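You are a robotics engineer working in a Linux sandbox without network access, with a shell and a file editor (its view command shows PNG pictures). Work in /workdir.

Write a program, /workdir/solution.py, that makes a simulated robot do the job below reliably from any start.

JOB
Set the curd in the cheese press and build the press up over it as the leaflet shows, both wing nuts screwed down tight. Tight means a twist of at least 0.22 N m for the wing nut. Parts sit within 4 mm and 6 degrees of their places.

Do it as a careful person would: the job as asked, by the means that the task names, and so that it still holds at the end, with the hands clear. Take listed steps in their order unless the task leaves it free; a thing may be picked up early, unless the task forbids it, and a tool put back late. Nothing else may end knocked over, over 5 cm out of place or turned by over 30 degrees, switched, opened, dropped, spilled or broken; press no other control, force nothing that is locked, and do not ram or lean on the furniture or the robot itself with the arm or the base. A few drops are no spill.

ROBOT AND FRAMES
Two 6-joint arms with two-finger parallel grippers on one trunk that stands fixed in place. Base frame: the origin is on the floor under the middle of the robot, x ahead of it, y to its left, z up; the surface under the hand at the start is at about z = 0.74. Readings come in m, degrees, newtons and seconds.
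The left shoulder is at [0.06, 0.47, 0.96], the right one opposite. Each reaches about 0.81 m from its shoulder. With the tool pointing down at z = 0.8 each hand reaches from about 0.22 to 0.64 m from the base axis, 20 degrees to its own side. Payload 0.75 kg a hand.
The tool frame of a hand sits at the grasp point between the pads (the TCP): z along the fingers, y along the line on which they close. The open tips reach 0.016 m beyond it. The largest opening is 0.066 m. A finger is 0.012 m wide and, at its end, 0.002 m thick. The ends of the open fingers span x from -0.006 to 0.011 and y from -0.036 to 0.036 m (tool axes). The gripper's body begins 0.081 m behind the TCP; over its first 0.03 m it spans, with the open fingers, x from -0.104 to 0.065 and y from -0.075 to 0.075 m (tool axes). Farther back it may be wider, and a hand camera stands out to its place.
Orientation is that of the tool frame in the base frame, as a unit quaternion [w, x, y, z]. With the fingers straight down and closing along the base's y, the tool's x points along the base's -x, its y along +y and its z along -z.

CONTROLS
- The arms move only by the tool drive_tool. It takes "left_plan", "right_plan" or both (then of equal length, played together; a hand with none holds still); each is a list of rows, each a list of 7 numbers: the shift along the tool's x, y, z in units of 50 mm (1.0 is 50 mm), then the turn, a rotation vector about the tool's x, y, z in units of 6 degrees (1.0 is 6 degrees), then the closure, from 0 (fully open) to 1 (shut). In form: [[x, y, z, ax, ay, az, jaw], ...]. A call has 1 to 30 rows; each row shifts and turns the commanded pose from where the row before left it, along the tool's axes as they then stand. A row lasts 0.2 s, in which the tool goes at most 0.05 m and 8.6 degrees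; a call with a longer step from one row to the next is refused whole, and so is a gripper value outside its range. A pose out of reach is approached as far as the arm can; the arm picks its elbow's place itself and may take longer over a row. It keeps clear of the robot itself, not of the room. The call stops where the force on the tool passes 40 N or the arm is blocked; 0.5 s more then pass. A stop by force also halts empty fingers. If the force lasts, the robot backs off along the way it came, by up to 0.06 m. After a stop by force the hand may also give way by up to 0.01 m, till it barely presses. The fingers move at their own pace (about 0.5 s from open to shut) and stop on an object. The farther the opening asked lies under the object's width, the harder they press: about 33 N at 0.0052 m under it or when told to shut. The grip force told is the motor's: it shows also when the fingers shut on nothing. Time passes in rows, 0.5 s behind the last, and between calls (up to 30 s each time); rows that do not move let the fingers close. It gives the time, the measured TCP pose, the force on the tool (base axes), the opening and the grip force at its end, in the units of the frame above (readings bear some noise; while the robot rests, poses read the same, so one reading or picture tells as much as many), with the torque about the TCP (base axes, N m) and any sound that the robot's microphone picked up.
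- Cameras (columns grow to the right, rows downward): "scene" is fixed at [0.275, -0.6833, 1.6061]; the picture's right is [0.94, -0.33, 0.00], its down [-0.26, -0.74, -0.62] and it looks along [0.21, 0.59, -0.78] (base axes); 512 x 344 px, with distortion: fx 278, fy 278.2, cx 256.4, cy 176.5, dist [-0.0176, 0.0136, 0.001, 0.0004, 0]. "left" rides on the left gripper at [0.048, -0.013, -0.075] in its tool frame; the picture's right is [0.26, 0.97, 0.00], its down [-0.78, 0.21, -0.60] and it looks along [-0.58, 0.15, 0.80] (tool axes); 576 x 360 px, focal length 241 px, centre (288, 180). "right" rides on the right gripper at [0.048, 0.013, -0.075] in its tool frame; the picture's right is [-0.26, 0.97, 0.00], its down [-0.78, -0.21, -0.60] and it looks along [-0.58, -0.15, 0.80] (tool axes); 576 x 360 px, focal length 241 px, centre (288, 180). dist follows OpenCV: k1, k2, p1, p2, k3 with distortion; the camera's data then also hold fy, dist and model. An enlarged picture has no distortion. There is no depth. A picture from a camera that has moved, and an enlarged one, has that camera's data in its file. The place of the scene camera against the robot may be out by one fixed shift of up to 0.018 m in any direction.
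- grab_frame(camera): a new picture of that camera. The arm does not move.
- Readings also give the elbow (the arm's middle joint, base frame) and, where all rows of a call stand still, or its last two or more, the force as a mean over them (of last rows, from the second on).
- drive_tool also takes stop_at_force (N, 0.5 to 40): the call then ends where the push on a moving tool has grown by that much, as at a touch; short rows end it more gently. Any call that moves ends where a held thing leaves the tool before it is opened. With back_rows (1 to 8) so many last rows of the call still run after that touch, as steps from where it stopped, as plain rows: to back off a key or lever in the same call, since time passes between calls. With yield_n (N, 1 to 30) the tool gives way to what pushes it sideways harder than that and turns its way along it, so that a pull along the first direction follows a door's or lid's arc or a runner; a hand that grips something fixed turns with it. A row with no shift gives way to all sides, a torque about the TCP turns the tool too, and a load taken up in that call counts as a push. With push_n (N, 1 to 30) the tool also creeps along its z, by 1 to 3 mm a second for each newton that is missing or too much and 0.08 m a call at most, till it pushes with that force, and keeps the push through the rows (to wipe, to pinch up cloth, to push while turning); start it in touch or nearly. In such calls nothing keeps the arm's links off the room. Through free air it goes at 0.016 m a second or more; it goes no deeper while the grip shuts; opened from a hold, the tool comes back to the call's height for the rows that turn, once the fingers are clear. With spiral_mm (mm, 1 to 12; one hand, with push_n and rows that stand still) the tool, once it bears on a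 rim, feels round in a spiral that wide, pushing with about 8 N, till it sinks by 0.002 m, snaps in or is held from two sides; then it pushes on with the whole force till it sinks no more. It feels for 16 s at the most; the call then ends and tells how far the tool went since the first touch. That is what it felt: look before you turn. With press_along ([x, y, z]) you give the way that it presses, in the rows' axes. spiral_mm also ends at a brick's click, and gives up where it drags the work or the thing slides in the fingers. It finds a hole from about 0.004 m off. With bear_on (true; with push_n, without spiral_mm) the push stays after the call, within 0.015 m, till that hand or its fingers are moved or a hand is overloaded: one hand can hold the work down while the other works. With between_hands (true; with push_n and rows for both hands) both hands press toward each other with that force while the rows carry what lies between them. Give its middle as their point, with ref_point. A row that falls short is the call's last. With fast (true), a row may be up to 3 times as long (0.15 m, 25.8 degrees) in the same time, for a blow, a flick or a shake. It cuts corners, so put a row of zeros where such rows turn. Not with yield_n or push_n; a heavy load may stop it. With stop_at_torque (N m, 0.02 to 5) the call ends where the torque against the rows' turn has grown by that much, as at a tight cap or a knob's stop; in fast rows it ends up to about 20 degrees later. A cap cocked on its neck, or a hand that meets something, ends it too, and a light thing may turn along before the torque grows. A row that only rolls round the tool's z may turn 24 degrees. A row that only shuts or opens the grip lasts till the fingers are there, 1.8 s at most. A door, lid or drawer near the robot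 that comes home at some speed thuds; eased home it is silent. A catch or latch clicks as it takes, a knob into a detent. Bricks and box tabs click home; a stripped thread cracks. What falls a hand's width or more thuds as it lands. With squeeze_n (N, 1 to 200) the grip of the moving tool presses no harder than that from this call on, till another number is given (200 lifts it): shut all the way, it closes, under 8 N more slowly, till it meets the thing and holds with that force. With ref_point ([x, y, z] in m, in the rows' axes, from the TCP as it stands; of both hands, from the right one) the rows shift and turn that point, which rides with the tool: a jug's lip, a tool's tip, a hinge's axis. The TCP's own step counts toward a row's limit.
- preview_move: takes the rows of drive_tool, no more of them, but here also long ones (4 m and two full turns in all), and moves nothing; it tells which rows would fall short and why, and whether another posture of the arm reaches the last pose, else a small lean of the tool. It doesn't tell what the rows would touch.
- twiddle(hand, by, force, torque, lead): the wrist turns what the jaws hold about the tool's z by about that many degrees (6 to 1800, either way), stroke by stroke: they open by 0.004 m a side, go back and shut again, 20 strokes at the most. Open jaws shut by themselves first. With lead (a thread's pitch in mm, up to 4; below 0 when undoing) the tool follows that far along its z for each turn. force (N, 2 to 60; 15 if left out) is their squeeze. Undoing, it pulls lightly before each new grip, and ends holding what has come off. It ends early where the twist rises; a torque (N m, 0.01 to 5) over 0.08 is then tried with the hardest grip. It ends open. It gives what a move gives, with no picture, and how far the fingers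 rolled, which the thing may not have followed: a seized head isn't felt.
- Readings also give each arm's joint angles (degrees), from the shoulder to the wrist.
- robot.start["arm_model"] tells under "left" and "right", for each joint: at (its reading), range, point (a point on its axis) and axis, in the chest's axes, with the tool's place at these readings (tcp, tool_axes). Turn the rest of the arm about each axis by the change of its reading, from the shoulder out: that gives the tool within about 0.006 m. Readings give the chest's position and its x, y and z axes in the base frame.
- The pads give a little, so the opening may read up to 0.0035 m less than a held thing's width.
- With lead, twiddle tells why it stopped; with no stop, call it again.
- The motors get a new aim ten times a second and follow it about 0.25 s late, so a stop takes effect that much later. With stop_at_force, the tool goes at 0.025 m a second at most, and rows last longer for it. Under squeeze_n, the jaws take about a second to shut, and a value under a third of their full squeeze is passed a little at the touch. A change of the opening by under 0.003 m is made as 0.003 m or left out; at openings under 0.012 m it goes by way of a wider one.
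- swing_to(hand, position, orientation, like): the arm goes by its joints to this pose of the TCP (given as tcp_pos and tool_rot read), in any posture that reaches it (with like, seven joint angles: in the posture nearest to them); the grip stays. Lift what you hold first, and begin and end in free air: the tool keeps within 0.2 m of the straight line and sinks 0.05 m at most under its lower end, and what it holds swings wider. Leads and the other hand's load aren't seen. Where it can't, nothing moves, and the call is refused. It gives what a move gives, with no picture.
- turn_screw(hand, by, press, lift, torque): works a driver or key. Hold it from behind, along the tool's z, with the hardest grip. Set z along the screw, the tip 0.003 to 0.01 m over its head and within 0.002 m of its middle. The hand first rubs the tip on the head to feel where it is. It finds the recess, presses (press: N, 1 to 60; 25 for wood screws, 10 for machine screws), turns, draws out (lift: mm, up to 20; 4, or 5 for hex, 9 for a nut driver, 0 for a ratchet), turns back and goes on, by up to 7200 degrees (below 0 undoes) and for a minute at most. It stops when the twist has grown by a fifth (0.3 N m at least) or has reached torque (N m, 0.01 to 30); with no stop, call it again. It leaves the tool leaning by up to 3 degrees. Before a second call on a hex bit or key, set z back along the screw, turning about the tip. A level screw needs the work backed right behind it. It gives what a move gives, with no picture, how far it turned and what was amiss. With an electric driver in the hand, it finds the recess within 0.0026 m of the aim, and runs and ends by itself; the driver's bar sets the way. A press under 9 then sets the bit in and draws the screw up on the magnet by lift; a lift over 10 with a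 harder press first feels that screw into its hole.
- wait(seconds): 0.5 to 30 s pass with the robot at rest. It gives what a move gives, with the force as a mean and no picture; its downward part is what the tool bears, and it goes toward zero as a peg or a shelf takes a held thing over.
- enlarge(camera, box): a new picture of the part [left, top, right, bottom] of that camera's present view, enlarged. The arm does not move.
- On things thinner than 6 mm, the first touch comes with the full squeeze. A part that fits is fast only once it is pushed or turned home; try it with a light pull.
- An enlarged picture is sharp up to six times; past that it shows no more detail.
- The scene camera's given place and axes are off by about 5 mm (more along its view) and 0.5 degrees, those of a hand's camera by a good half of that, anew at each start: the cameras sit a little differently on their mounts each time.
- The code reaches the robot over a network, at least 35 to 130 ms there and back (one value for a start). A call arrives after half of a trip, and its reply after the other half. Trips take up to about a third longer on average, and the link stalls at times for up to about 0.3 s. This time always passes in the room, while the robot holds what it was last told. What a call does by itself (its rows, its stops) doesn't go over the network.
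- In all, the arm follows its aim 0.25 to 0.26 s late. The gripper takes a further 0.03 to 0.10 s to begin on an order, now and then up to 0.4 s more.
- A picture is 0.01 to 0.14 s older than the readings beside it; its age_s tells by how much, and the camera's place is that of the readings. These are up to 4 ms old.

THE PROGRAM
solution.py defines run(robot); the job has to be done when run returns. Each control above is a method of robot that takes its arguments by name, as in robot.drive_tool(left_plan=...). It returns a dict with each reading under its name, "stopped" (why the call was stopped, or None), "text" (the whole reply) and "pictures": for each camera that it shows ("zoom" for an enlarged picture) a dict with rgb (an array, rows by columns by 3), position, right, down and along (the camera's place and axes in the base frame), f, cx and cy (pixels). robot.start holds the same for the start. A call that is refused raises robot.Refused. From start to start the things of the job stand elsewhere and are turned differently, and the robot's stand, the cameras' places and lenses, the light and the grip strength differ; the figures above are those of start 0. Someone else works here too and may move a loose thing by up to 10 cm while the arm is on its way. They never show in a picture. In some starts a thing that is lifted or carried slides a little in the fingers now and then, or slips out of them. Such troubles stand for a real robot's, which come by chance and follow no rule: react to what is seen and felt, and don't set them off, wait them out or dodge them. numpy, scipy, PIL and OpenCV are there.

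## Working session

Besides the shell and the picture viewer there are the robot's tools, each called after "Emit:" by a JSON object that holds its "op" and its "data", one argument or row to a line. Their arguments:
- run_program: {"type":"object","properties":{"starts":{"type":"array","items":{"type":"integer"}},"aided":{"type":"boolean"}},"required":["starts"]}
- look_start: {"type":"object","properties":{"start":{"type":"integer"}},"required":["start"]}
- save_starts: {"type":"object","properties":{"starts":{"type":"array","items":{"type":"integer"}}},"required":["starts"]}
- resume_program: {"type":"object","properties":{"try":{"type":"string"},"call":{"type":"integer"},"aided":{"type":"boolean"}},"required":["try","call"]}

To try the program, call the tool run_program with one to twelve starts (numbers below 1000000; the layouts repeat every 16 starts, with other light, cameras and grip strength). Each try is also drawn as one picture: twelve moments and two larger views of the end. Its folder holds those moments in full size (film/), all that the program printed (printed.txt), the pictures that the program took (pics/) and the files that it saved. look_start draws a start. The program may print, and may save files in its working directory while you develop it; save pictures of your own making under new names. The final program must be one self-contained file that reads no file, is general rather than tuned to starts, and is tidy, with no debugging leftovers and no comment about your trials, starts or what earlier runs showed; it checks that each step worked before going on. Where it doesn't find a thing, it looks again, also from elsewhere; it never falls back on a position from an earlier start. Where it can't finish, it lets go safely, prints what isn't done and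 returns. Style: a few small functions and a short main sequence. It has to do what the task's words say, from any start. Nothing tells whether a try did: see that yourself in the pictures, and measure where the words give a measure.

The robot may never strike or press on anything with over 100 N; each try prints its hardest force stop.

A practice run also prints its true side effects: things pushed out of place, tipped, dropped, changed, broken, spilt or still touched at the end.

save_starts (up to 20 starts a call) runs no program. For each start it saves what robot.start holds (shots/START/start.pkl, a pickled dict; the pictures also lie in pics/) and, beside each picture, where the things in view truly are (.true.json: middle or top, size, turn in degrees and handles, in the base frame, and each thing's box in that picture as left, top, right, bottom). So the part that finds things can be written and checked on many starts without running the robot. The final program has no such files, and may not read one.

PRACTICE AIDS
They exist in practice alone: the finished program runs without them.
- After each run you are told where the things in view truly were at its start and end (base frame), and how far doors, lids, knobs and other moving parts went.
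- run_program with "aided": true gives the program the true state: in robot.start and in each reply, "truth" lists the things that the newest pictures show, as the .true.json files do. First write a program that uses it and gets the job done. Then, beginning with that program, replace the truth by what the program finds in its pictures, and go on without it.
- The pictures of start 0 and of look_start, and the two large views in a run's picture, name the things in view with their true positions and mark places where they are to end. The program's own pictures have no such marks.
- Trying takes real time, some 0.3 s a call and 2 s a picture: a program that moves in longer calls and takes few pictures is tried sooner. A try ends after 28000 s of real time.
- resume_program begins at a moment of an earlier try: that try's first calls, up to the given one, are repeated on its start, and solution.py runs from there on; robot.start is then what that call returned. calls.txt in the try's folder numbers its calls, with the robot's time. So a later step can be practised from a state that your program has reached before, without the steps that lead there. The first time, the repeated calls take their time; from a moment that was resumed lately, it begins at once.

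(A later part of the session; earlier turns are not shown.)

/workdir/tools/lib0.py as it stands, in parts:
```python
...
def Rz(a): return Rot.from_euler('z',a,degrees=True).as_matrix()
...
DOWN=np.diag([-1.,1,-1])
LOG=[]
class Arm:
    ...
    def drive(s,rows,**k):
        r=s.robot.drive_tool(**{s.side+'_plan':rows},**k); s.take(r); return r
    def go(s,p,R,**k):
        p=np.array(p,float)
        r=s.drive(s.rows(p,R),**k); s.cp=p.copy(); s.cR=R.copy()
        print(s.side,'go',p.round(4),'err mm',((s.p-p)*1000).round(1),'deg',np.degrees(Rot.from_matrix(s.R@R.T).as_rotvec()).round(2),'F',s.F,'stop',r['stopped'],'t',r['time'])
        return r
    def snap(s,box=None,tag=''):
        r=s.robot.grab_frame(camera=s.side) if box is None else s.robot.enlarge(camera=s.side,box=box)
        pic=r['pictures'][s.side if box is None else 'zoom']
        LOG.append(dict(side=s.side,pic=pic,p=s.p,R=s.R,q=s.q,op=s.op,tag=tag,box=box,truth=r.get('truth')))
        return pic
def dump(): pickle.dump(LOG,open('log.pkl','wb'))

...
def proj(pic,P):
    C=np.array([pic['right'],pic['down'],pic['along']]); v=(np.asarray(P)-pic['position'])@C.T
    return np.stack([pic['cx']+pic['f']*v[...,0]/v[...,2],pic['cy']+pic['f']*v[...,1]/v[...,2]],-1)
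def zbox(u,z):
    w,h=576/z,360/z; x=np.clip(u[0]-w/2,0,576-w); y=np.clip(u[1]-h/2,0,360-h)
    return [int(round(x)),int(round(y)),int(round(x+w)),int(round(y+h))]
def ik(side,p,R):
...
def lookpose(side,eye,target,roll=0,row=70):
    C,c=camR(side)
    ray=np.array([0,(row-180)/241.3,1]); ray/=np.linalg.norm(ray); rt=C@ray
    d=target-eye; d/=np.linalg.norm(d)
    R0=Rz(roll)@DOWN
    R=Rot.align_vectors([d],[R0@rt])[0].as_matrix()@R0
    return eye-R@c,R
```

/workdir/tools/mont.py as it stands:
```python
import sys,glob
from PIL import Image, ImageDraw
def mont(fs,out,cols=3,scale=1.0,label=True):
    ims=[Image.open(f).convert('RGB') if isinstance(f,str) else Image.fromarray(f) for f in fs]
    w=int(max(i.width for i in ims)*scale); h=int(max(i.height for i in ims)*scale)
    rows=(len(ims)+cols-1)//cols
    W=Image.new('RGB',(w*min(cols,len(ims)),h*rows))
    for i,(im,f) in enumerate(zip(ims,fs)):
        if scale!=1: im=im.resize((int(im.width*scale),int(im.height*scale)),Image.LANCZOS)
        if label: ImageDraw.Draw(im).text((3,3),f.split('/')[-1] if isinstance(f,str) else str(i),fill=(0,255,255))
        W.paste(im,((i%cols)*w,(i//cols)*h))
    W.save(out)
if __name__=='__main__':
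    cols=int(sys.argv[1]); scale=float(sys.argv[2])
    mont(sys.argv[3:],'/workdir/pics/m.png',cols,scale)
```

View /workdir/pics/m.png

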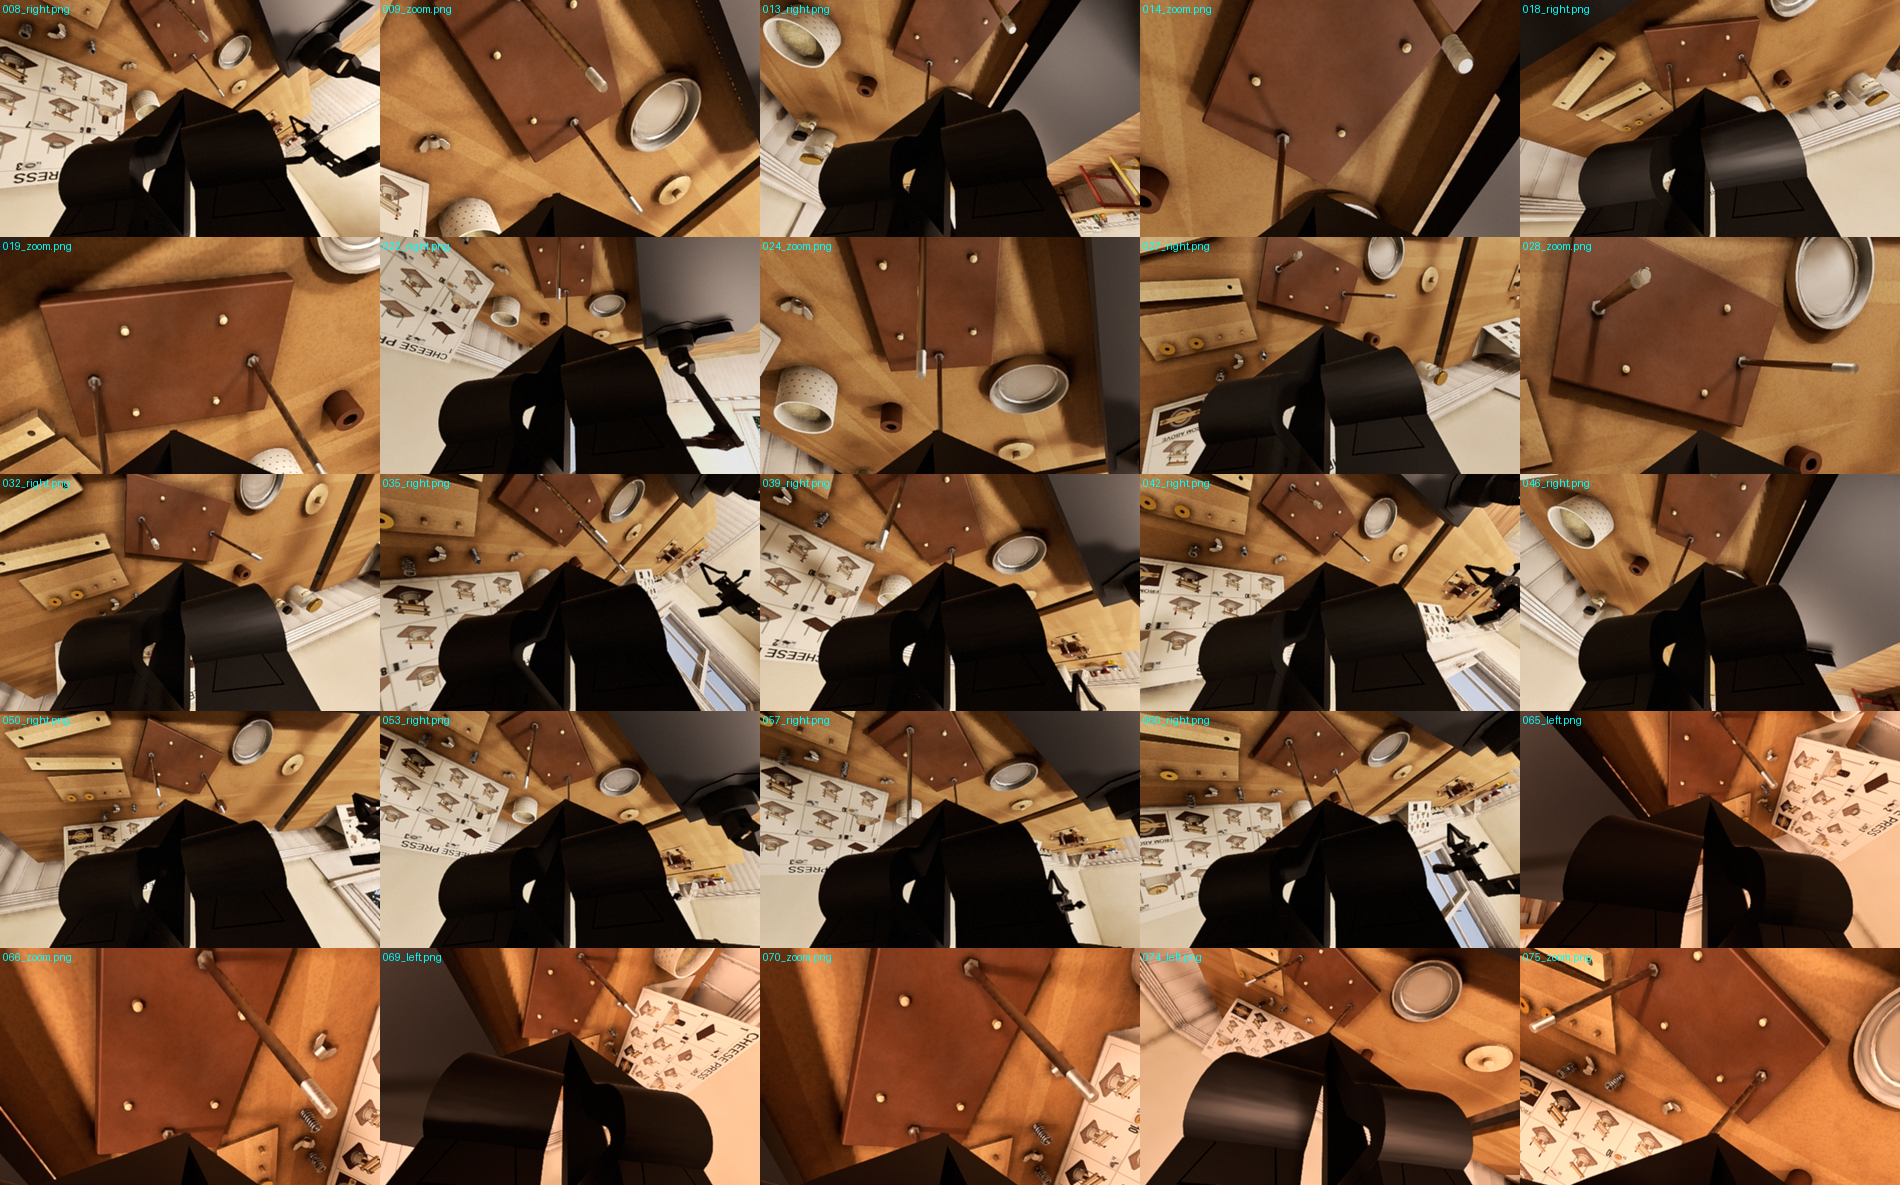

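```bash
cd /workdir
python3 - <<'EOF'
import sys; sys.path.insert(0,'/workdir/tools')
from lib0 import *
from mont import mont
import cv2
L=pickle.load(open('/workdir/runs/007_start9/log.pkl','rb'))
ims=[]
for k,e in enumerate(L):
    if e['tag']!='z': continue
    im=e['pic']['rgb'].copy()
    R=Rz(-97); c=np.array([0.358,-0.091,0.74])
    def P(v): return tuple(proj(e['pic'],R@np.array(v)+c).round().astype(int).tolist())
    cs=[(.13,.085),(.13,-.085),(-.13,-.085),(-.13,.085)]
    for i in range(4): cv2.line(im,P([*cs[i],.018]),P([*cs[(i+1)%4],.018]),(0,255,0),1)
    for s in (1,-1): cv2.line(im,P([.1*s,0,.018]),P([.1*s,0,.233]),(0,255,255),1)
    ims.append(im); print(k,e['side'])
mont(ims[:9],'/workdir/pics/m.png',3)
EOF
```

```text
1 right
3 right
5 right
7 right
9 right
20 left
22 left
24 left
26 left
28 left
```

View /workdir/pics/m.png

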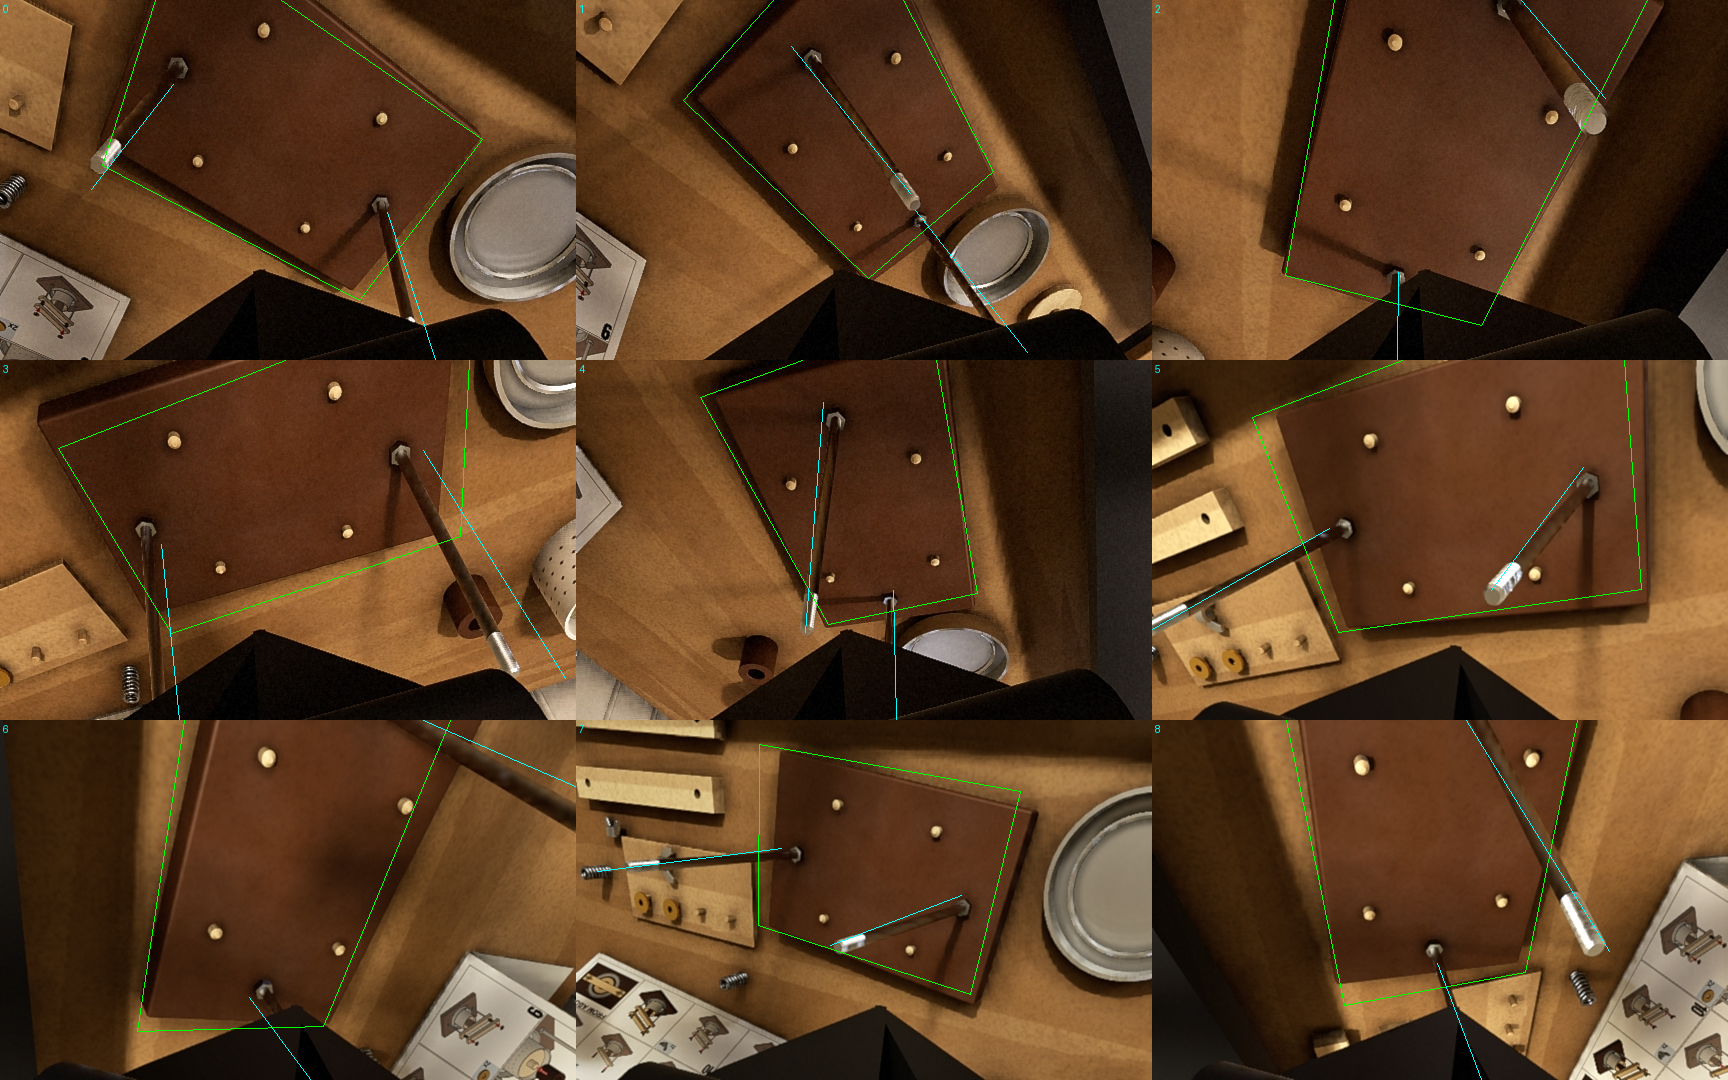

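```bash
cd /workdir; sed -i "s/^        print(s.side,'go'.*$/        if r['stopped']: print(s.side,'go',p.round(4),r['stopped'])/" tools/lib0.py
cat > tools/e4.py <<'EOF'
def run(robot):
    rng=np.random.default_rng(1)
    A={'right':Arm(robot,'right'),'left':Arm(robot,'left')}
    home={'right':[0.3,-0.38,1.06],'left':[0.3,0.38,1.06]}
    for s,a in A.items():
        a.jaw=1
        a.go([a.p[0]-0.02,a.p[1]+(0.02 if s=='left' else -0.02),max(a.p[2],1.03)],DOWN); a.go(home[s],DOWN)
    T=[t for t in robot.start['truth'] if t['name'] not in('leaflet',)]
    b=[t for t in T if t['name']=='press base'][0]
    Rb=Rz(b['yaw']); cb=np.array([*b['centre'][:2],0.74])
    T=[t for t in T if t is not b]+[dict(name='rod',centre=cb+Rb@[0.1,0,0.22],size=[0.03]),dict(name='foot',centre=cb+Rb@[0.075,0.03,0.02],size=[0.08])]
    for s,a in A.items():
        for t in T:
            c=np.array(t['centre'])
            if (c[1]>0.1)!=(s=='left'): continue
            for lo,hi in ((70,90),(35,48)):
                for k in range(3000):
                    el=np.radians(rng.uniform(lo,hi)); az=rng.uniform(0,6.28); d=rng.uniform(.18,.3+k/10000)
                    eye=c+d*np.array([np.cos(el)*np.cos(az),np.cos(el)*np.sin(az),np.sin(el)])
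                    p,R=lookpose(s,eye,c,rng.uniform(-70,70)+(50 if s=='right' else -50),row=75)
                    q=ik(s,p,R)
                    if q is None or p[2]<1.01 or p[0]>0.55 or q[3]<30 or not 25<q[5]<118 or abs(q[4])>70 or abs(q[6])>150 or R[2,2]>-0.6: continue
                    a.go(p,R); a.drive([[0]*6+[1]]*2)
                    pic=a.snap(tag='w')
                    z=float(np.clip(300/(241*(max(t['size'])*0.8+0.02)/d),1.5,6))
                    a.snap(zbox(proj(pic,c),z),tag=t['name']); LOG[-1]['thing']=t
                    break
        a.go(home[s],DOWN)
    dump()
EOF
cat tools/lib0.py tools/e4.py > solution.py
```

```text
(no output)
```

Emit:
{"op": "run_program", "data": {
  "starts": [3],
  "aided": true
}}

```text
start 3: the program ran to its end; ended at 114 s after 126 calls; force stops 0; side effects: none; picture: runs/008_start3/film.png
truly, at the start (base frame, m): press base middle [0.393, 0.031, 0.857], turned -93.0 degrees; whey dish middle [0.28, 0.263, 0.752], turned -91.0 degrees; curd hoop middle [0.58, 0.236, 0.777], turned 161.0 degrees; round follower middle [0.522, 0.427, 0.756], turned 103.0 degrees; pusher block middle [0.325, 0.443, 0.762], turned 125.0 degrees; cross bar middle [0.269, -0.268, 0.749], turned -86.0 degrees; coil spring middle [0.579, -0.141, 0.76], turned -81.0 degrees; coil spring middle [0.232, 0.04, 0.76], turned 133.0 degrees; cross bar middle [0.351, -0.269, 0.749], turned -96.0 degrees; brass washer middle [0.487, -0.249, 0.757], turned -90.0 degrees; brass washer middle [0.487, -0.304, 0.757], turned -90.0 degrees; wing nut middle [0.529, -0.194, 0.748], turned 144.0 degrees; wing nut middle [0.568, -0.353, 0.748], turned 42.0 degrees; press parts board middle [0.463, -0.228, 0.751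], turned -90.0 degrees; leaflet middle [0.73, -0.301, 0.873], turned -88.0 degrees
truly, at the end (base frame, m): press base middle [0.393, 0.031, 0.857], turned -93.0 degrees; whey dish middle [0.28, 0.263, 0.752], turned -91.0 degrees; curd hoop middle [0.58, 0.236, 0.777], turned 161.0 degrees; round follower middle [0.522, 0.427, 0.756], turned 103.0 degrees; pusher block middle [0.325, 0.443, 0.762], turned 125.0 degrees; cross bar middle [0.269, -0.268, 0.749], turned -86.0 degrees; coil spring middle [0.579, -0.141, 0.76], turned -81.0 degrees; coil spring middle [0.232, 0.04, 0.76], turned 133.0 degrees; cross bar middle [0.351, -0.269, 0.749], turned -96.0 degrees; brass washer middle [0.487, -0.249, 0.757], turned -90.0 degrees; brass washer middle [0.487, -0.304, 0.757], turned -90.0 degrees; wing nut middle [0.529, -0.194, 0.748], turned 144.0 degrees; wing nut middle [0.568, -0.353, 0.748], turned 42.0 degrees; press parts board middle [0.463, -0.228, 0.751], turned -90.0 degrees
```

```bash
cd /workdir; ls runs/008*/pics/*zoom.png | wc -l; python3 tools/mont.py 4 0.85 $(ls runs/008*/pics/*zoom.png | head -20);  cp pics/m.png pics/m1.png; python3 tools/mont.py 3 1 $(ls runs/008*/pics/*zoom.png | tail -n +21)
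```

```text
30
```

View /workdir/pics/m1.png

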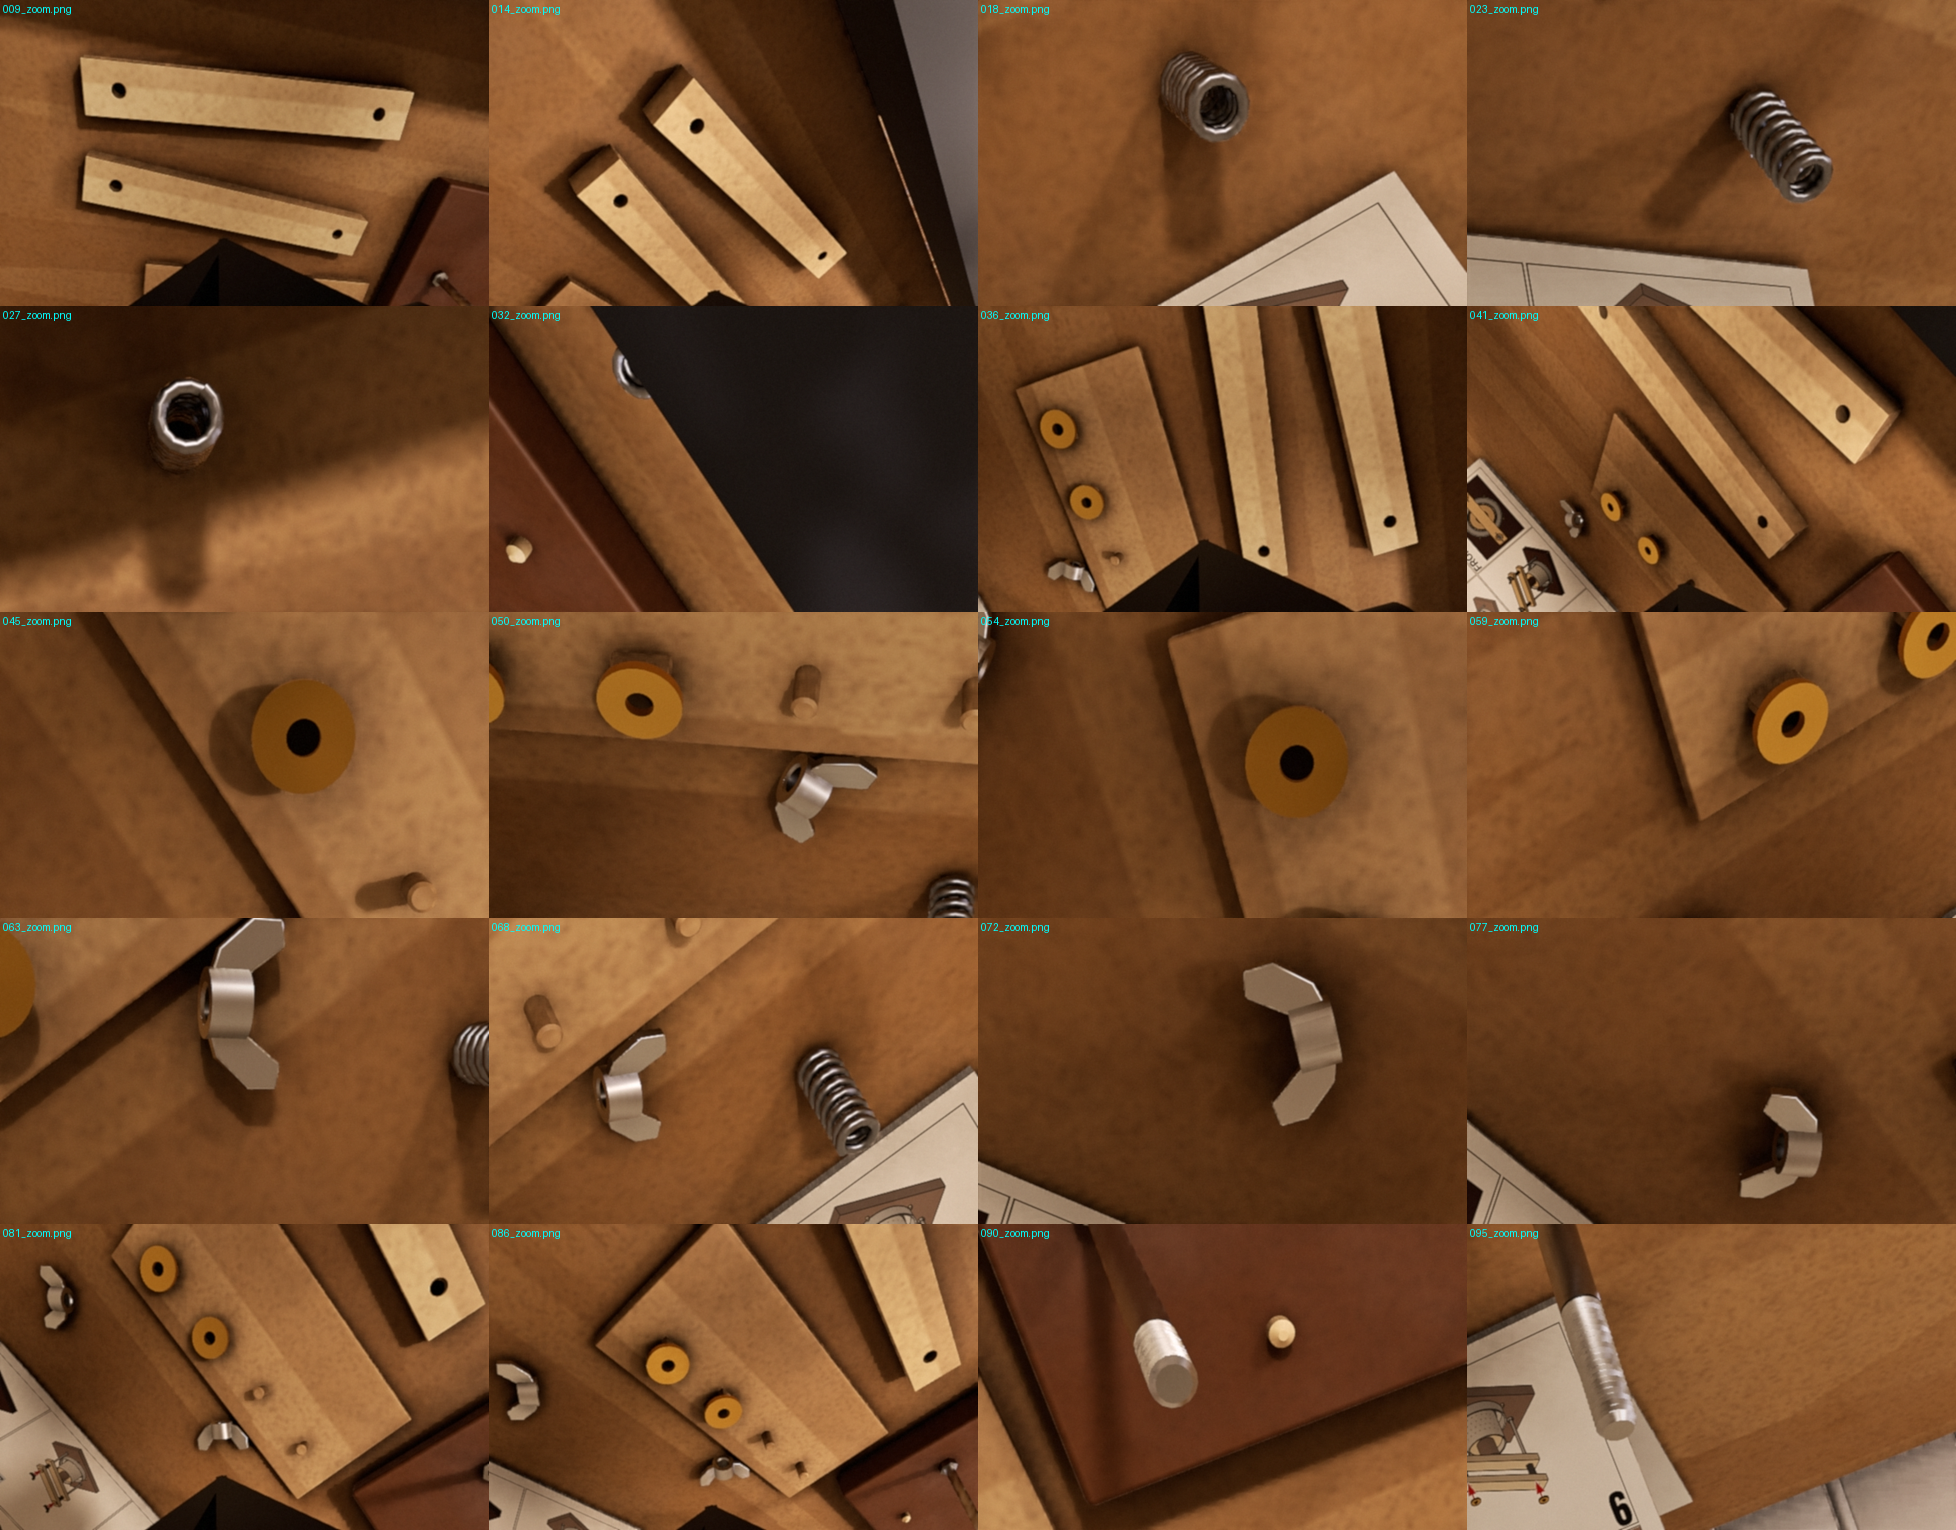

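View /workdir/pics/m.png

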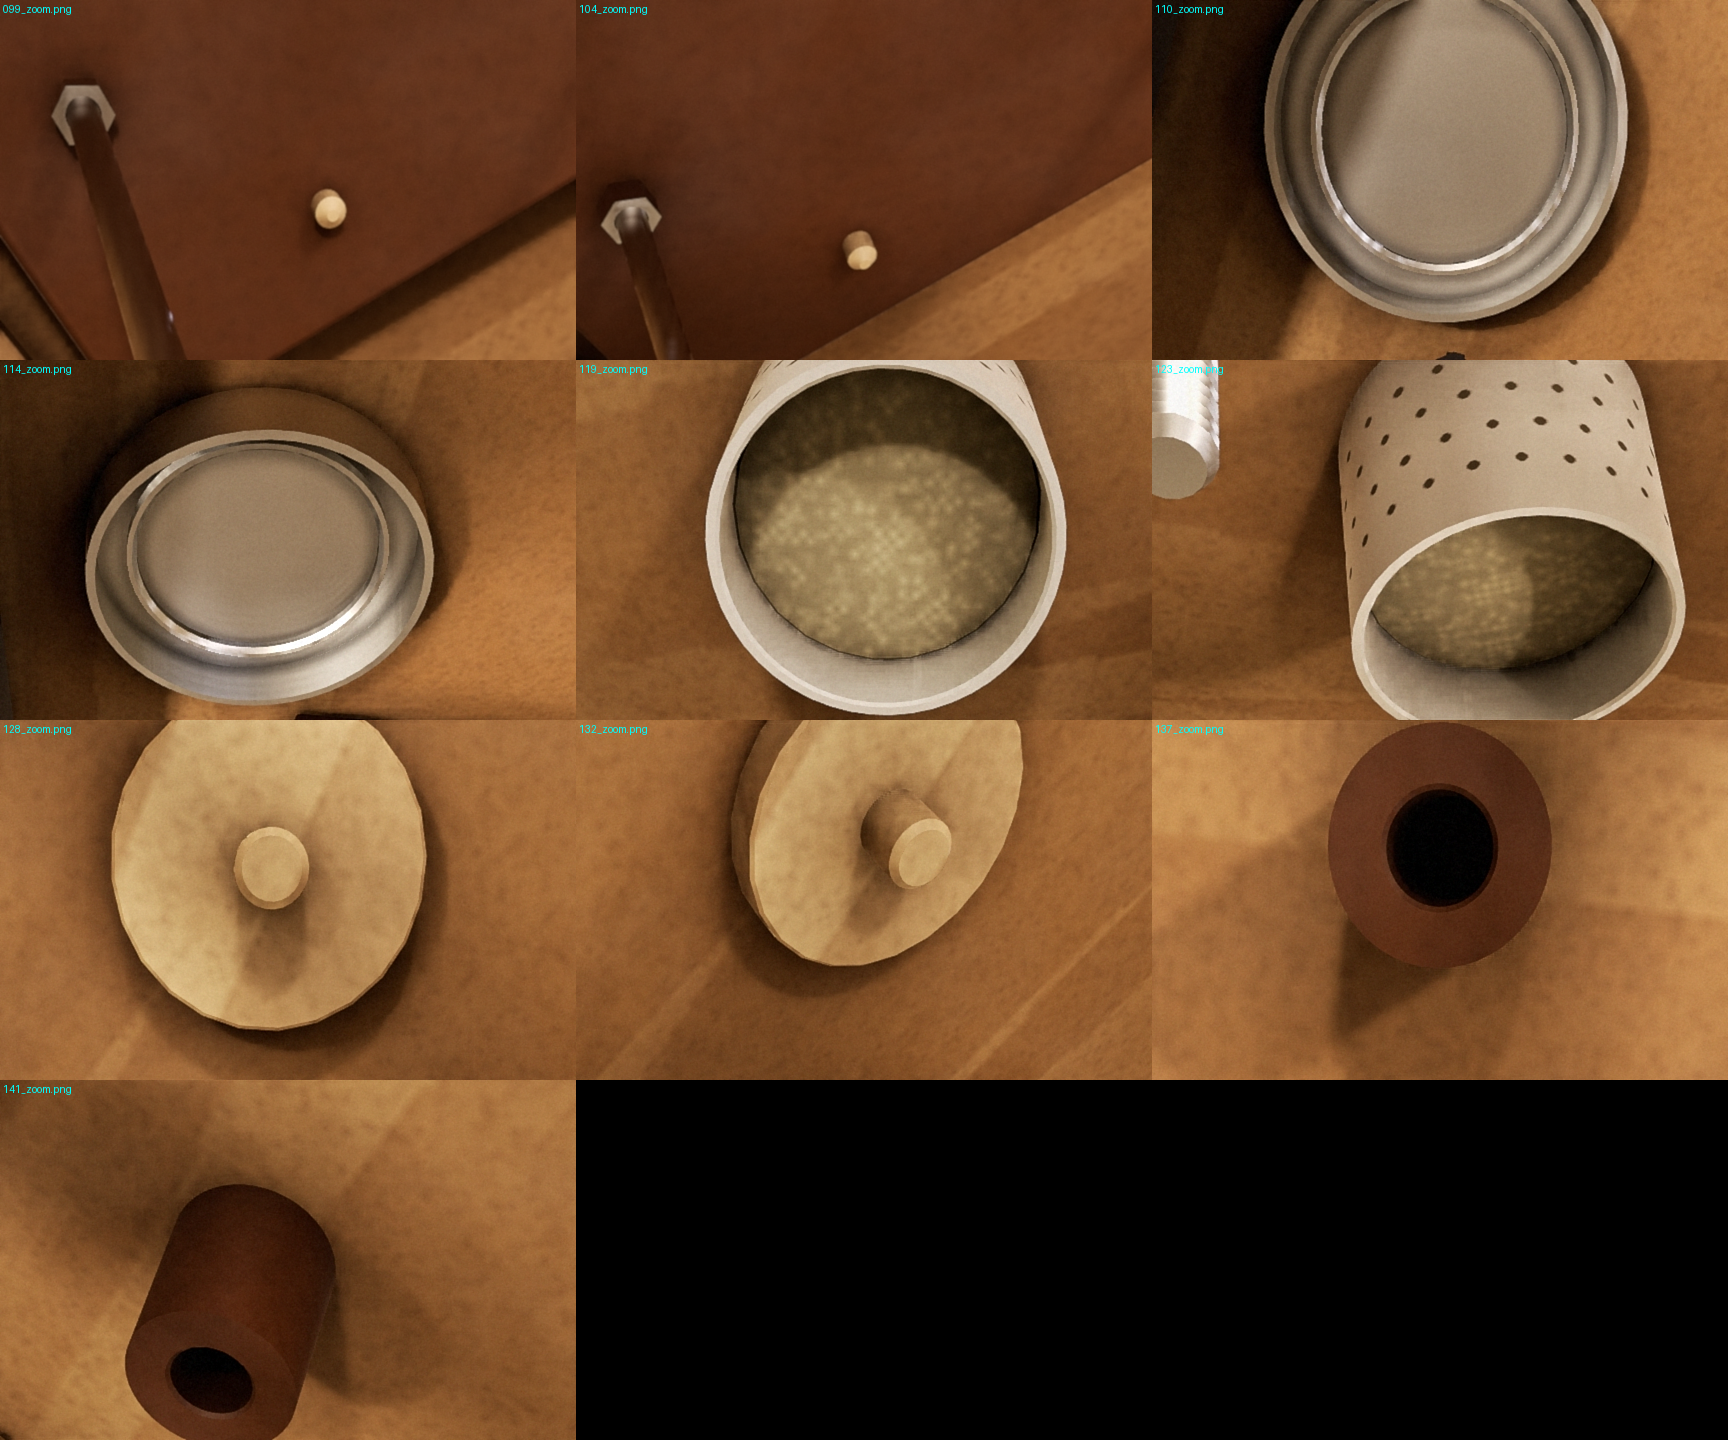

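```bash
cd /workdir
mkdir -p src; cat > src/a_geom.py <<'EOF'
import itertools
import math

import cv2
import numpy as np
from scipy import ndimage, optimize, spatial
from scipy.spatial.transform import Rotation

MM = 0.001
TABLE = 0.74
X, Y, Z = np.eye(3)


# ---------------------------------------------------------------- poses (4 x 4 matrices)

def shift(x=0.0, y=0.0, z=0.0):
    pose = np.eye(4)
    pose[:3, 3] = x, y, z
    return pose


def turn(axis, degrees):
    pose = np.eye(4)
    pose[:3, :3] = cv2.Rodrigues(np.asarray(axis, float) * math.radians(degrees))[0]
    return pose


def place_of(pose):
    return pose[:3, 3]


def apply(pose, points):
    return np.asarray(points) @ pose[:3, :3].T + pose[:3, 3]


def inverse(pose):
    result = np.eye(4)
    result[:3, :3] = pose[:3, :3].T
    result[:3, 3] = -pose[:3, :3].T @ pose[:3, 3]
    return result


def nudged(pose, step):
    """The pose shifted by step[:3] (m) and turned about its own origin by step[3:] (degrees), in base axes."""
    result = turn(step[3:], 1) @ pose
    result[:3, 3] = pose[:3, 3] + step[:3]
    return result


def step_between(start, end):
    """The step that nudges start to end."""
    spin = Rotation.from_matrix(end[:3, :3] @ start[:3, :3].T).as_rotvec(degrees=True)
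    return np.r_[end[:3, 3] - start[:3, 3], spin]


def length(vector):
    return np.linalg.norm(vector, axis=-1)


def unit(vector):
    return vector / (length(vector)[..., None] + 1e-12)


# ---------------------------------------------------------------- solids, given in mm

class Tube:
    """An upright cylinder, with a bore or without."""

    def __init__(self, radius, bottom, top, bore=0.0, at=(0, 0), rims=(0, 1)):
        self.radius, self.bore, self.heights = radius * MM, bore * MM, np.array([bottom, top]) * MM
        self.at, self.rims = np.array([*at, 0]) * MM, rims

    def edges(self, eye, spacing):
        """Points on the rims and on the outline seen from the eye, and the edge's direction at each."""
        for radius in filter(None, (self.radius, self.bore)):
            angles = np.linspace(0, 2 * np.pi, max(12, int(6.3 * radius / spacing)), endpoint=False)
            outward = np.c_[np.cos(angles), np.sin(angles), 0 * angles]
            for rim in self.rims:
                yield self.at + radius * outward + self.heights[rim] * Z, outward[:, [1, 0, 2]] * [-1, 1, 0]
        x, y, _ = eye - self.at
        if math.hypot(x, y) > 1.05 * self.radius:
            for side in (-1, 1):
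                angle = math.atan2(y, x) + side * math.acos(self.radius / math.hypot(x, y))
                foot = self.at + self.radius * np.array([math.cos(angle), math.sin(angle), 0])
                yield segment(foot + self.heights[0] * Z, foot + self.heights[1] * Z, spacing)

    def hides(self, points, eye, margin):
        """Which points' lines of sight pass through the tube, grown by the margin."""
        start, ray = points - self.at, eye - points + 1e-9
        cuts = (self.heights + [-margin, margin] - start[:, 2:]) / ray[:, 2:]
        enter, leave = np.maximum(cuts.min(1), 0), np.minimum(cuts.max(1), 1)
        a, b, c = (ray[:, :2] ** 2).sum(1), (start * ray)[:, :2].sum(1), (start[:, :2] ** 2).sum(1)
        nearest, *ends = (a * t * t + 2 * b * t + c for t in (np.clip(-b / a, enter, leave), enter, leave))
        in_wall = np.maximum(*ends) > (self.bore - margin) ** 2 if self.bore else True
        return (enter < leave) & (nearest < (self.radius + margin) ** 2) & in_wall


class Block:
    """A convex solid between two polygons of as many corners."""

    def __init__(self, first, second):
        first, second = np.array(first) * MM, np.array(second) * MM
        self.corners = np.r_[first, second]
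        self.lines = [*zip(first, np.roll(first, 1, 0)), *zip(second, np.roll(second, 1, 0)), *zip(first, second)]
        self.faces = np.unique(spatial.ConvexHull(self.corners).equations.round(6), axis=0)

    def edges(self, eye, spacing):
        return (segment(a, b, spacing) for a, b in self.lines)

    def hides(self, points, eye, margin):
        outside = points @ self.faces[:, :3].T + self.faces[:, 3] - margin
        rate = (eye - points) @ self.faces[:, :3].T + 1e-12
        enter, leave = np.where(rate < 0, -outside / rate, 0).max(1), np.where(rate > 0, -outside / rate, 1).min(1)
        return np.maximum(enter, 0) < np.minimum(leave, 1)


def box(xs, ys, zs):
    ring = [(xs[0], ys[0]), (xs[1], ys[0]), (xs[1], ys[1]), (xs[0], ys[1])]
    return Block(*([(x, y, z) for x, y in ring] for z in zs))


def segment(a, b, spacing):
    count = int(length(b - a) / spacing + 0.5)
    return a + (b - a) * (np.arange(count)[:, None] + 0.5) / max(count, 1), np.tile(unit(b - a), (count, 1))


def hidden(solids, pose, points, eye, margin):
    points, eye = apply(inverse(pose), points), apply(inverse(pose), eye)
    return np.any([solid.hides(points, eye, margin) for solid in solids], axis=0)
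EOF
cat > src/b_view.py <<'EOF'


# ---------------------------------------------------------------- fitting solids to pictures

class View:
    """A picture, the pose of its camera, and the (solids, pose) that may stand in front of what is looked for."""

    def __init__(self, picture, camera, screens=()):
        self.camera, self.eye, self.screens = camera, place_of(camera), list(screens)
        self.focal, self.centre = picture["f"], np.array([picture["cx"], picture["cy"]]) - 0.5
        self.colours = cv2.GaussianBlur(picture["rgb"].astype(np.float32), (0, 0), 0.7)
        self.size = np.array(self.colours.shape[1::-1])
        gx, gy = (cv2.Sobel(self.colours, -1, *order, scale=1 / 8) for order in ((1, 0), (0, 1)))
        xx, xy, yy = ((a * b).sum(2) for a, b in ((gx, gx), (gx, gy), (gy, gy)))
        faint = (1.5 + 0.03 * cv2.blur(self.colours.sum(2) / 3, (5, 5))) ** 2
        self.grain = np.dstack([xx - yy, 2 * xy]) / (xx + yy + faint)[..., None]

    def project(self, points):
        local = apply(inverse(self.camera), points)
        return self.centre + self.focal * local[..., :2] / np.maximum(local[..., 2:], 1e-3)

    def ray(self, pixels):
        flat = (np.asarray(pixels, float) - self.centre) / self.focal
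        return unit(np.concatenate([flat, np.ones_like(flat[..., :1])], -1) @ self.camera[:3, :3].T)

    def shows(self, points, border=2):
        pixels = self.project(points)
        seen = ((pixels >= border) & (pixels < self.size - border)).all(-1)
        for solids, pose, margin in self.screens:
            seen[seen] = ~hidden(solids, pose, points[seen], self.eye, margin)
        return seen

    def outline(self, solids, pose, spacing=4):
        """The solids' visible edge points, their pixels and the edges' normals in the picture."""
        eye = apply(inverse(pose), self.eye)
        edges = [edge for solid in solids for edge in solid.edges(eye, spacing * length(eye) / self.focal)]
        points, ways = (np.concatenate(part) for part in zip(*edges))
        points, ways = apply(pose, points), ways @ pose[:3, :3].T
        seen = self.shows(points)
        seen[seen] = ~hidden(solids, pose, points[seen], self.eye, -0.1 * MM)
        points, ways, pixels = points[seen], ways[seen], self.project(points[seen])
        return points, pixels, unit(self.project(points + 1e-4 * ways) - pixels)[:, ::-1] * [1, -1]

    def find_edges(self, pixels, normals, reach):
        """How far along its normal the likeliest edge lies from each pixel, and how clear it is (0 to 1)."""
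        steps = np.arange(-reach - 1, reach + 1.1, 0.5)
        line = pixels[:, None] + steps[:, None] * normals[:, None]
        profile = sum(sample(self.colours, line + side * normals[:, None, ::-1] * [1, -1]) for side in (-1, 0, 1)) / 3
        slope = length(profile[:, 2:] - profile[:, :-2])
        clear = slope / (slope + 2.5 + 0.04 * profile[:, 1:-1].mean(2))
        before, here, after = slope[:, :-2], slope[:, 1:-1], slope[:, 2:]
        merit = clear[:, 1:-1] ** 2 * np.exp(-(steps[2:-2] / reach) ** 2) * ((here >= before) & (here > after))
        best = np.arange(len(pixels)), merit.argmax(1)
        finer = 0.25 * (before - after)[best] / np.minimum((before - 2 * here + after)[best], -1e-6)
        return steps[2:-2][best[1]] + np.clip(finer, -0.25, 0.25), clear[:, 1:-1][best] * (merit[best] > 0)

    def slopes(self, points, normals, pivot):
        """Pixels moved along the normals for each part of a step about the pivot."""
        local = apply(inverse(self.camera), points)
        push = np.c_[normals, -(normals * local[:, :2]).sum(1) / local[:, 2]] * self.focal / local[:, 2:]
        push = push @ self.camera[:3, :3].T
        return np.c_[push, np.radians(np.cross(points - pivot, push))]

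    def agreement(self, pixels, normals, blur=0.0):
        """How well the picture's edges run as the given ones do: near 0 by chance, 1 at best."""
        grain = cv2.GaussianBlur(self.grain, (0, 0), blur) if blur else self.grain
        x, y = normals[..., 0], normals[..., 1]
        return (sample(grain, pixels) * np.stack([x * x - y * y, 2 * x * y], -1)).sum(-1)


def sample(image, pixels):
    """The image's values at an array of pixels, which need not be whole."""
    flat = np.asarray(pixels, np.float32).reshape(-1, 2)
    padded = np.resize(flat, (len(flat) // 1024 + 1, 1024, 2))
    values = cv2.remap(image, padded, None, cv2.INTER_LINEAR, borderMode=cv2.BORDER_REPLICATE)
    return values.reshape(-1, *image.shape[2:])[:len(flat)].reshape(*np.shape(pixels)[:-1], *image.shape[2:])


def refine(solids, pose, views, spread, prior=None, reaches=(6, 4, 3, 2, 2, 1.5)):
    """The pose that lays the solids' edges on those of the views, within about the spread of the prior.
    Also gives what the views alone know about it (an inverse covariance)."""
    prior, stiffness = pose if prior is None else prior, np.diag(1 / np.square(spread))
    knowledge = np.zeros((6, 6))
    for reach in reaches:
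        rows = []
        for view in views:
            points, pixels, normals = view.outline(solids, pose)
            if len(points):
                noise = math.hypot(0.4, 0.15 * MM * view.focal / length(place_of(pose) - view.eye))
                rows.append(np.c_[view.slopes(points, normals, place_of(pose)),
                                  *view.find_edges(pixels, normals, reach), np.full(len(points), 3 * noise)])
        if not rows:
            break
        slopes, (gaps, clear, noise) = np.concatenate(rows)[:, :6], np.concatenate(rows)[:, 6:].T
        step, pull = np.zeros(6), stiffness @ step_between(pose, prior)
        for _ in range(4):
            weights = clear ** 2 / (1 + ((gaps - slopes @ step) / (0.4 * reach)) ** 2) ** 2 / noise ** 2
            knowledge = slopes.T * weights @ slopes
            step = np.linalg.solve(knowledge + stiffness, slopes.T * weights @ gaps + pull)
        pose = nudged(pose, step)
    return pose, knowledge


def match(solids, pose, views):
    """How well the solids at this pose agree with the views (0 to 1), and at how many points."""
    scores = np.concatenate([view.agreement(*view.outline(solids, pose)[1:]) for view in views])
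    return scores.sum() / (len(scores) + 3), len(scores)


def slide(solids, pose, view, radius, count=1):
    """The poses, at the same distance and up to radius pixels off, at which the solids best suit the view."""
    _, pixels, normals = view.outline(solids, pose)
    keep = np.linspace(0, len(pixels) - 1, min(len(pixels), 250)).astype(int)
    stride = max(1.0, radius / 24)
    grid = np.arange(-radius, radius + 0.1, stride)
    offsets = np.stack(np.meshgrid(grid, grid), -1)
    scores = view.agreement(pixels[keep] + offsets[:, :, None], normals[keep], 0.7 * stride).sum(-1) / (len(keep) + 3)
    peaks = np.argwhere(scores == ndimage.maximum_filter(scores, 5))
    peaks = peaks[np.argsort(-scores[tuple(peaks.T)])[:count]]
    ray = place_of(pose) - view.eye
    middle = pixels.mean(0) if len(pixels) else view.centre
    swings = [np.degrees(np.cross(view.ray(middle), view.ray(middle + offsets[tuple(peak)]))) for peak in peaks]
    return [(scores[tuple(peak)], shift(*np.cross(np.radians(swing), ray)) @ pose) for peak, swing in zip(peaks, swings)]
EOF
cat > tools/dev.py <<'EOF'
import sys,pickle,json,glob,time
sys.path.insert(0,'/workdir/tools')
from mont import mont
import os
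def load(*names):
    g=sys._getframe(1).f_globals
    for f in sorted(glob.glob('/workdir/src/*.py')):
        if not names or os.path.basename(f)[0] in names: exec(compile(open(f).read(),f,'exec'),g)
    g['np'].set_printoptions(precision=4,suppress=True,linewidth=200)
import numpy as np, cv2
def campose(pic):
    T=np.eye(4); M=np.array([pic['right'],pic['down'],pic['along']]).T; U,_,V=np.linalg.svd(M); T[:3,:3]=U@V; T[:3,3]=pic['position']; return T
def draw(view,items,scale=1,crop=None):
    im=np.clip(view.colours,0,255).astype(np.uint8).copy()
    if scale!=1: im=cv2.resize(im,None,fx=scale,fy=scale,interpolation=cv2.INTER_CUBIC)
    for k,(solids,pose) in enumerate(items):
        _,px,_=view.outline(solids,pose,4/scale)
        for u in (px+0.5)*scale-0.5:
            x,y=int(round(u[0])),int(round(u[1]))
            if 0<=y<im.shape[0] and 0<=x<im.shape[1]: im[y,x]=[(0,255,0),(0,255,255),(255,0,255),(255,255,0)][k%4]
    return im
EOF
cat > tools/g1.py <<'EOF'
from dev import *
load('a','b')
def base(H=18,px=52.7,pr=3.5,ph=8,rx=100,nh=5,top=233,th=24,L=130,W=85,nr=7):
    s=[box((-L,L),(-W,W),(0,H))]
    for a in (-1,1):
        s+=[Tube(4,H+nh,top-th,at=(a*rx,0),rims=(1,)),Tube(4,top-th,top-1,at=(a*rx,0),rims=(1,)),Tube(3,top-1,top,at=(a*rx,0),rims=(1,)),Tube(nr,H,H+nh,at=(a*rx,0),rims=(1,))]
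        for b in (-1,1): s+=[Tube(pr,H,H+ph,at=(a*px,b*px))]
    return s
def fingermask(pic):
    pass
if __name__=='__main__':
    L=pickle.load(open('/workdir/runs/007_start9/log.pkl','rb'))
    ims=[]; B=base()
    T0=shift(0.358,-0.091,0.74)@turn(Z,-97)
    for e in L:
        if e['tag']!='z': continue
        t=time.time()
        v=View(e['pic'],campose(e['pic']))
        c=[]
        for sc,T in slide(B,T0,v,40,3):
            T,K=refine(B,T,[v],[.02]*3+[4]*3,T0,reaches=(12,8,6,4,3,2,2,1.5))
            c.append((match(B,T,[v])[0],T))
        sc,T=max(c,key=lambda x:x[0])
        print(e['side'],[round(x[0],2) for x in c],step_between(T0,T)*[1e3,1e3,1e3,1,1,1],time.time()-t)
        ims.append(draw(v,[(B,T)]))
    mont(ims[:9],'/workdir/pics/m.png',3)
EOF
cd tools; python3 g1.py
```

```text
right [np.float64(0.43), np.float64(0.36), np.float64(0.21)] [-10.2798  -3.4538  -4.2593  -0.3106   0.3737  -3.1412] 0.3014864921569824
right [np.float64(0.59), np.float64(0.18), np.float64(0.21)] [-1.2582  9.836   5.9132  0.4952  2.1055 -2.6441] 0.2660942077636719
right [np.float64(0.2), np.float64(0.36), np.float64(0.29)] [-3.2528  5.516   1.5767  0.5402  1.9468 -2.9548] 0.23578596115112305
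right [np.float64(0.47), np.float64(0.37), np.float64(0.19)] [-8.966  -8.7843 -9.1189 -0.2926  2.0986 -3.36  ] 0.233443021774292
right [np.float64(0.43), np.float64(0.61), np.float64(0.33)] [-0.8832 10.7782 -0.3213  2.0481  1.9371 -3.226 ] 0.20524287223815918
left [np.float64(0.57), np.float64(0.37), np.float64(0.52)] [  7.6807   5.3194 -12.9054   0.5927  -1.7783  -0.9371] 0.27628493309020996
left [np.float64(0.49), np.float64(0.42), np.float64(0.48)] [ 8.9481  5.1469 10.2358  2.4989  0.4002 -2.5297] 0.19596362113952637
left [np.float64(0.63), np.float64(0.41), np.float64(0.28)] [  8.7733   7.0641 -12.9742   1.8584  -1.7662  -1.1528] 0.24425196647644043
left [np.float64(0.54), np.float64(0.5), np.float64(0.41)] [  4.6058   4.943  -11.6081   1.0946  -1.8566  -2.0917] 0.20264267921447754
left [np.float64(0.44), np.float64(0.47), np.float64(0.4)] [  8.5751   2.9894 -11.8282   0.725   -1.4834  -2.7239] 0.22026729583740234
```

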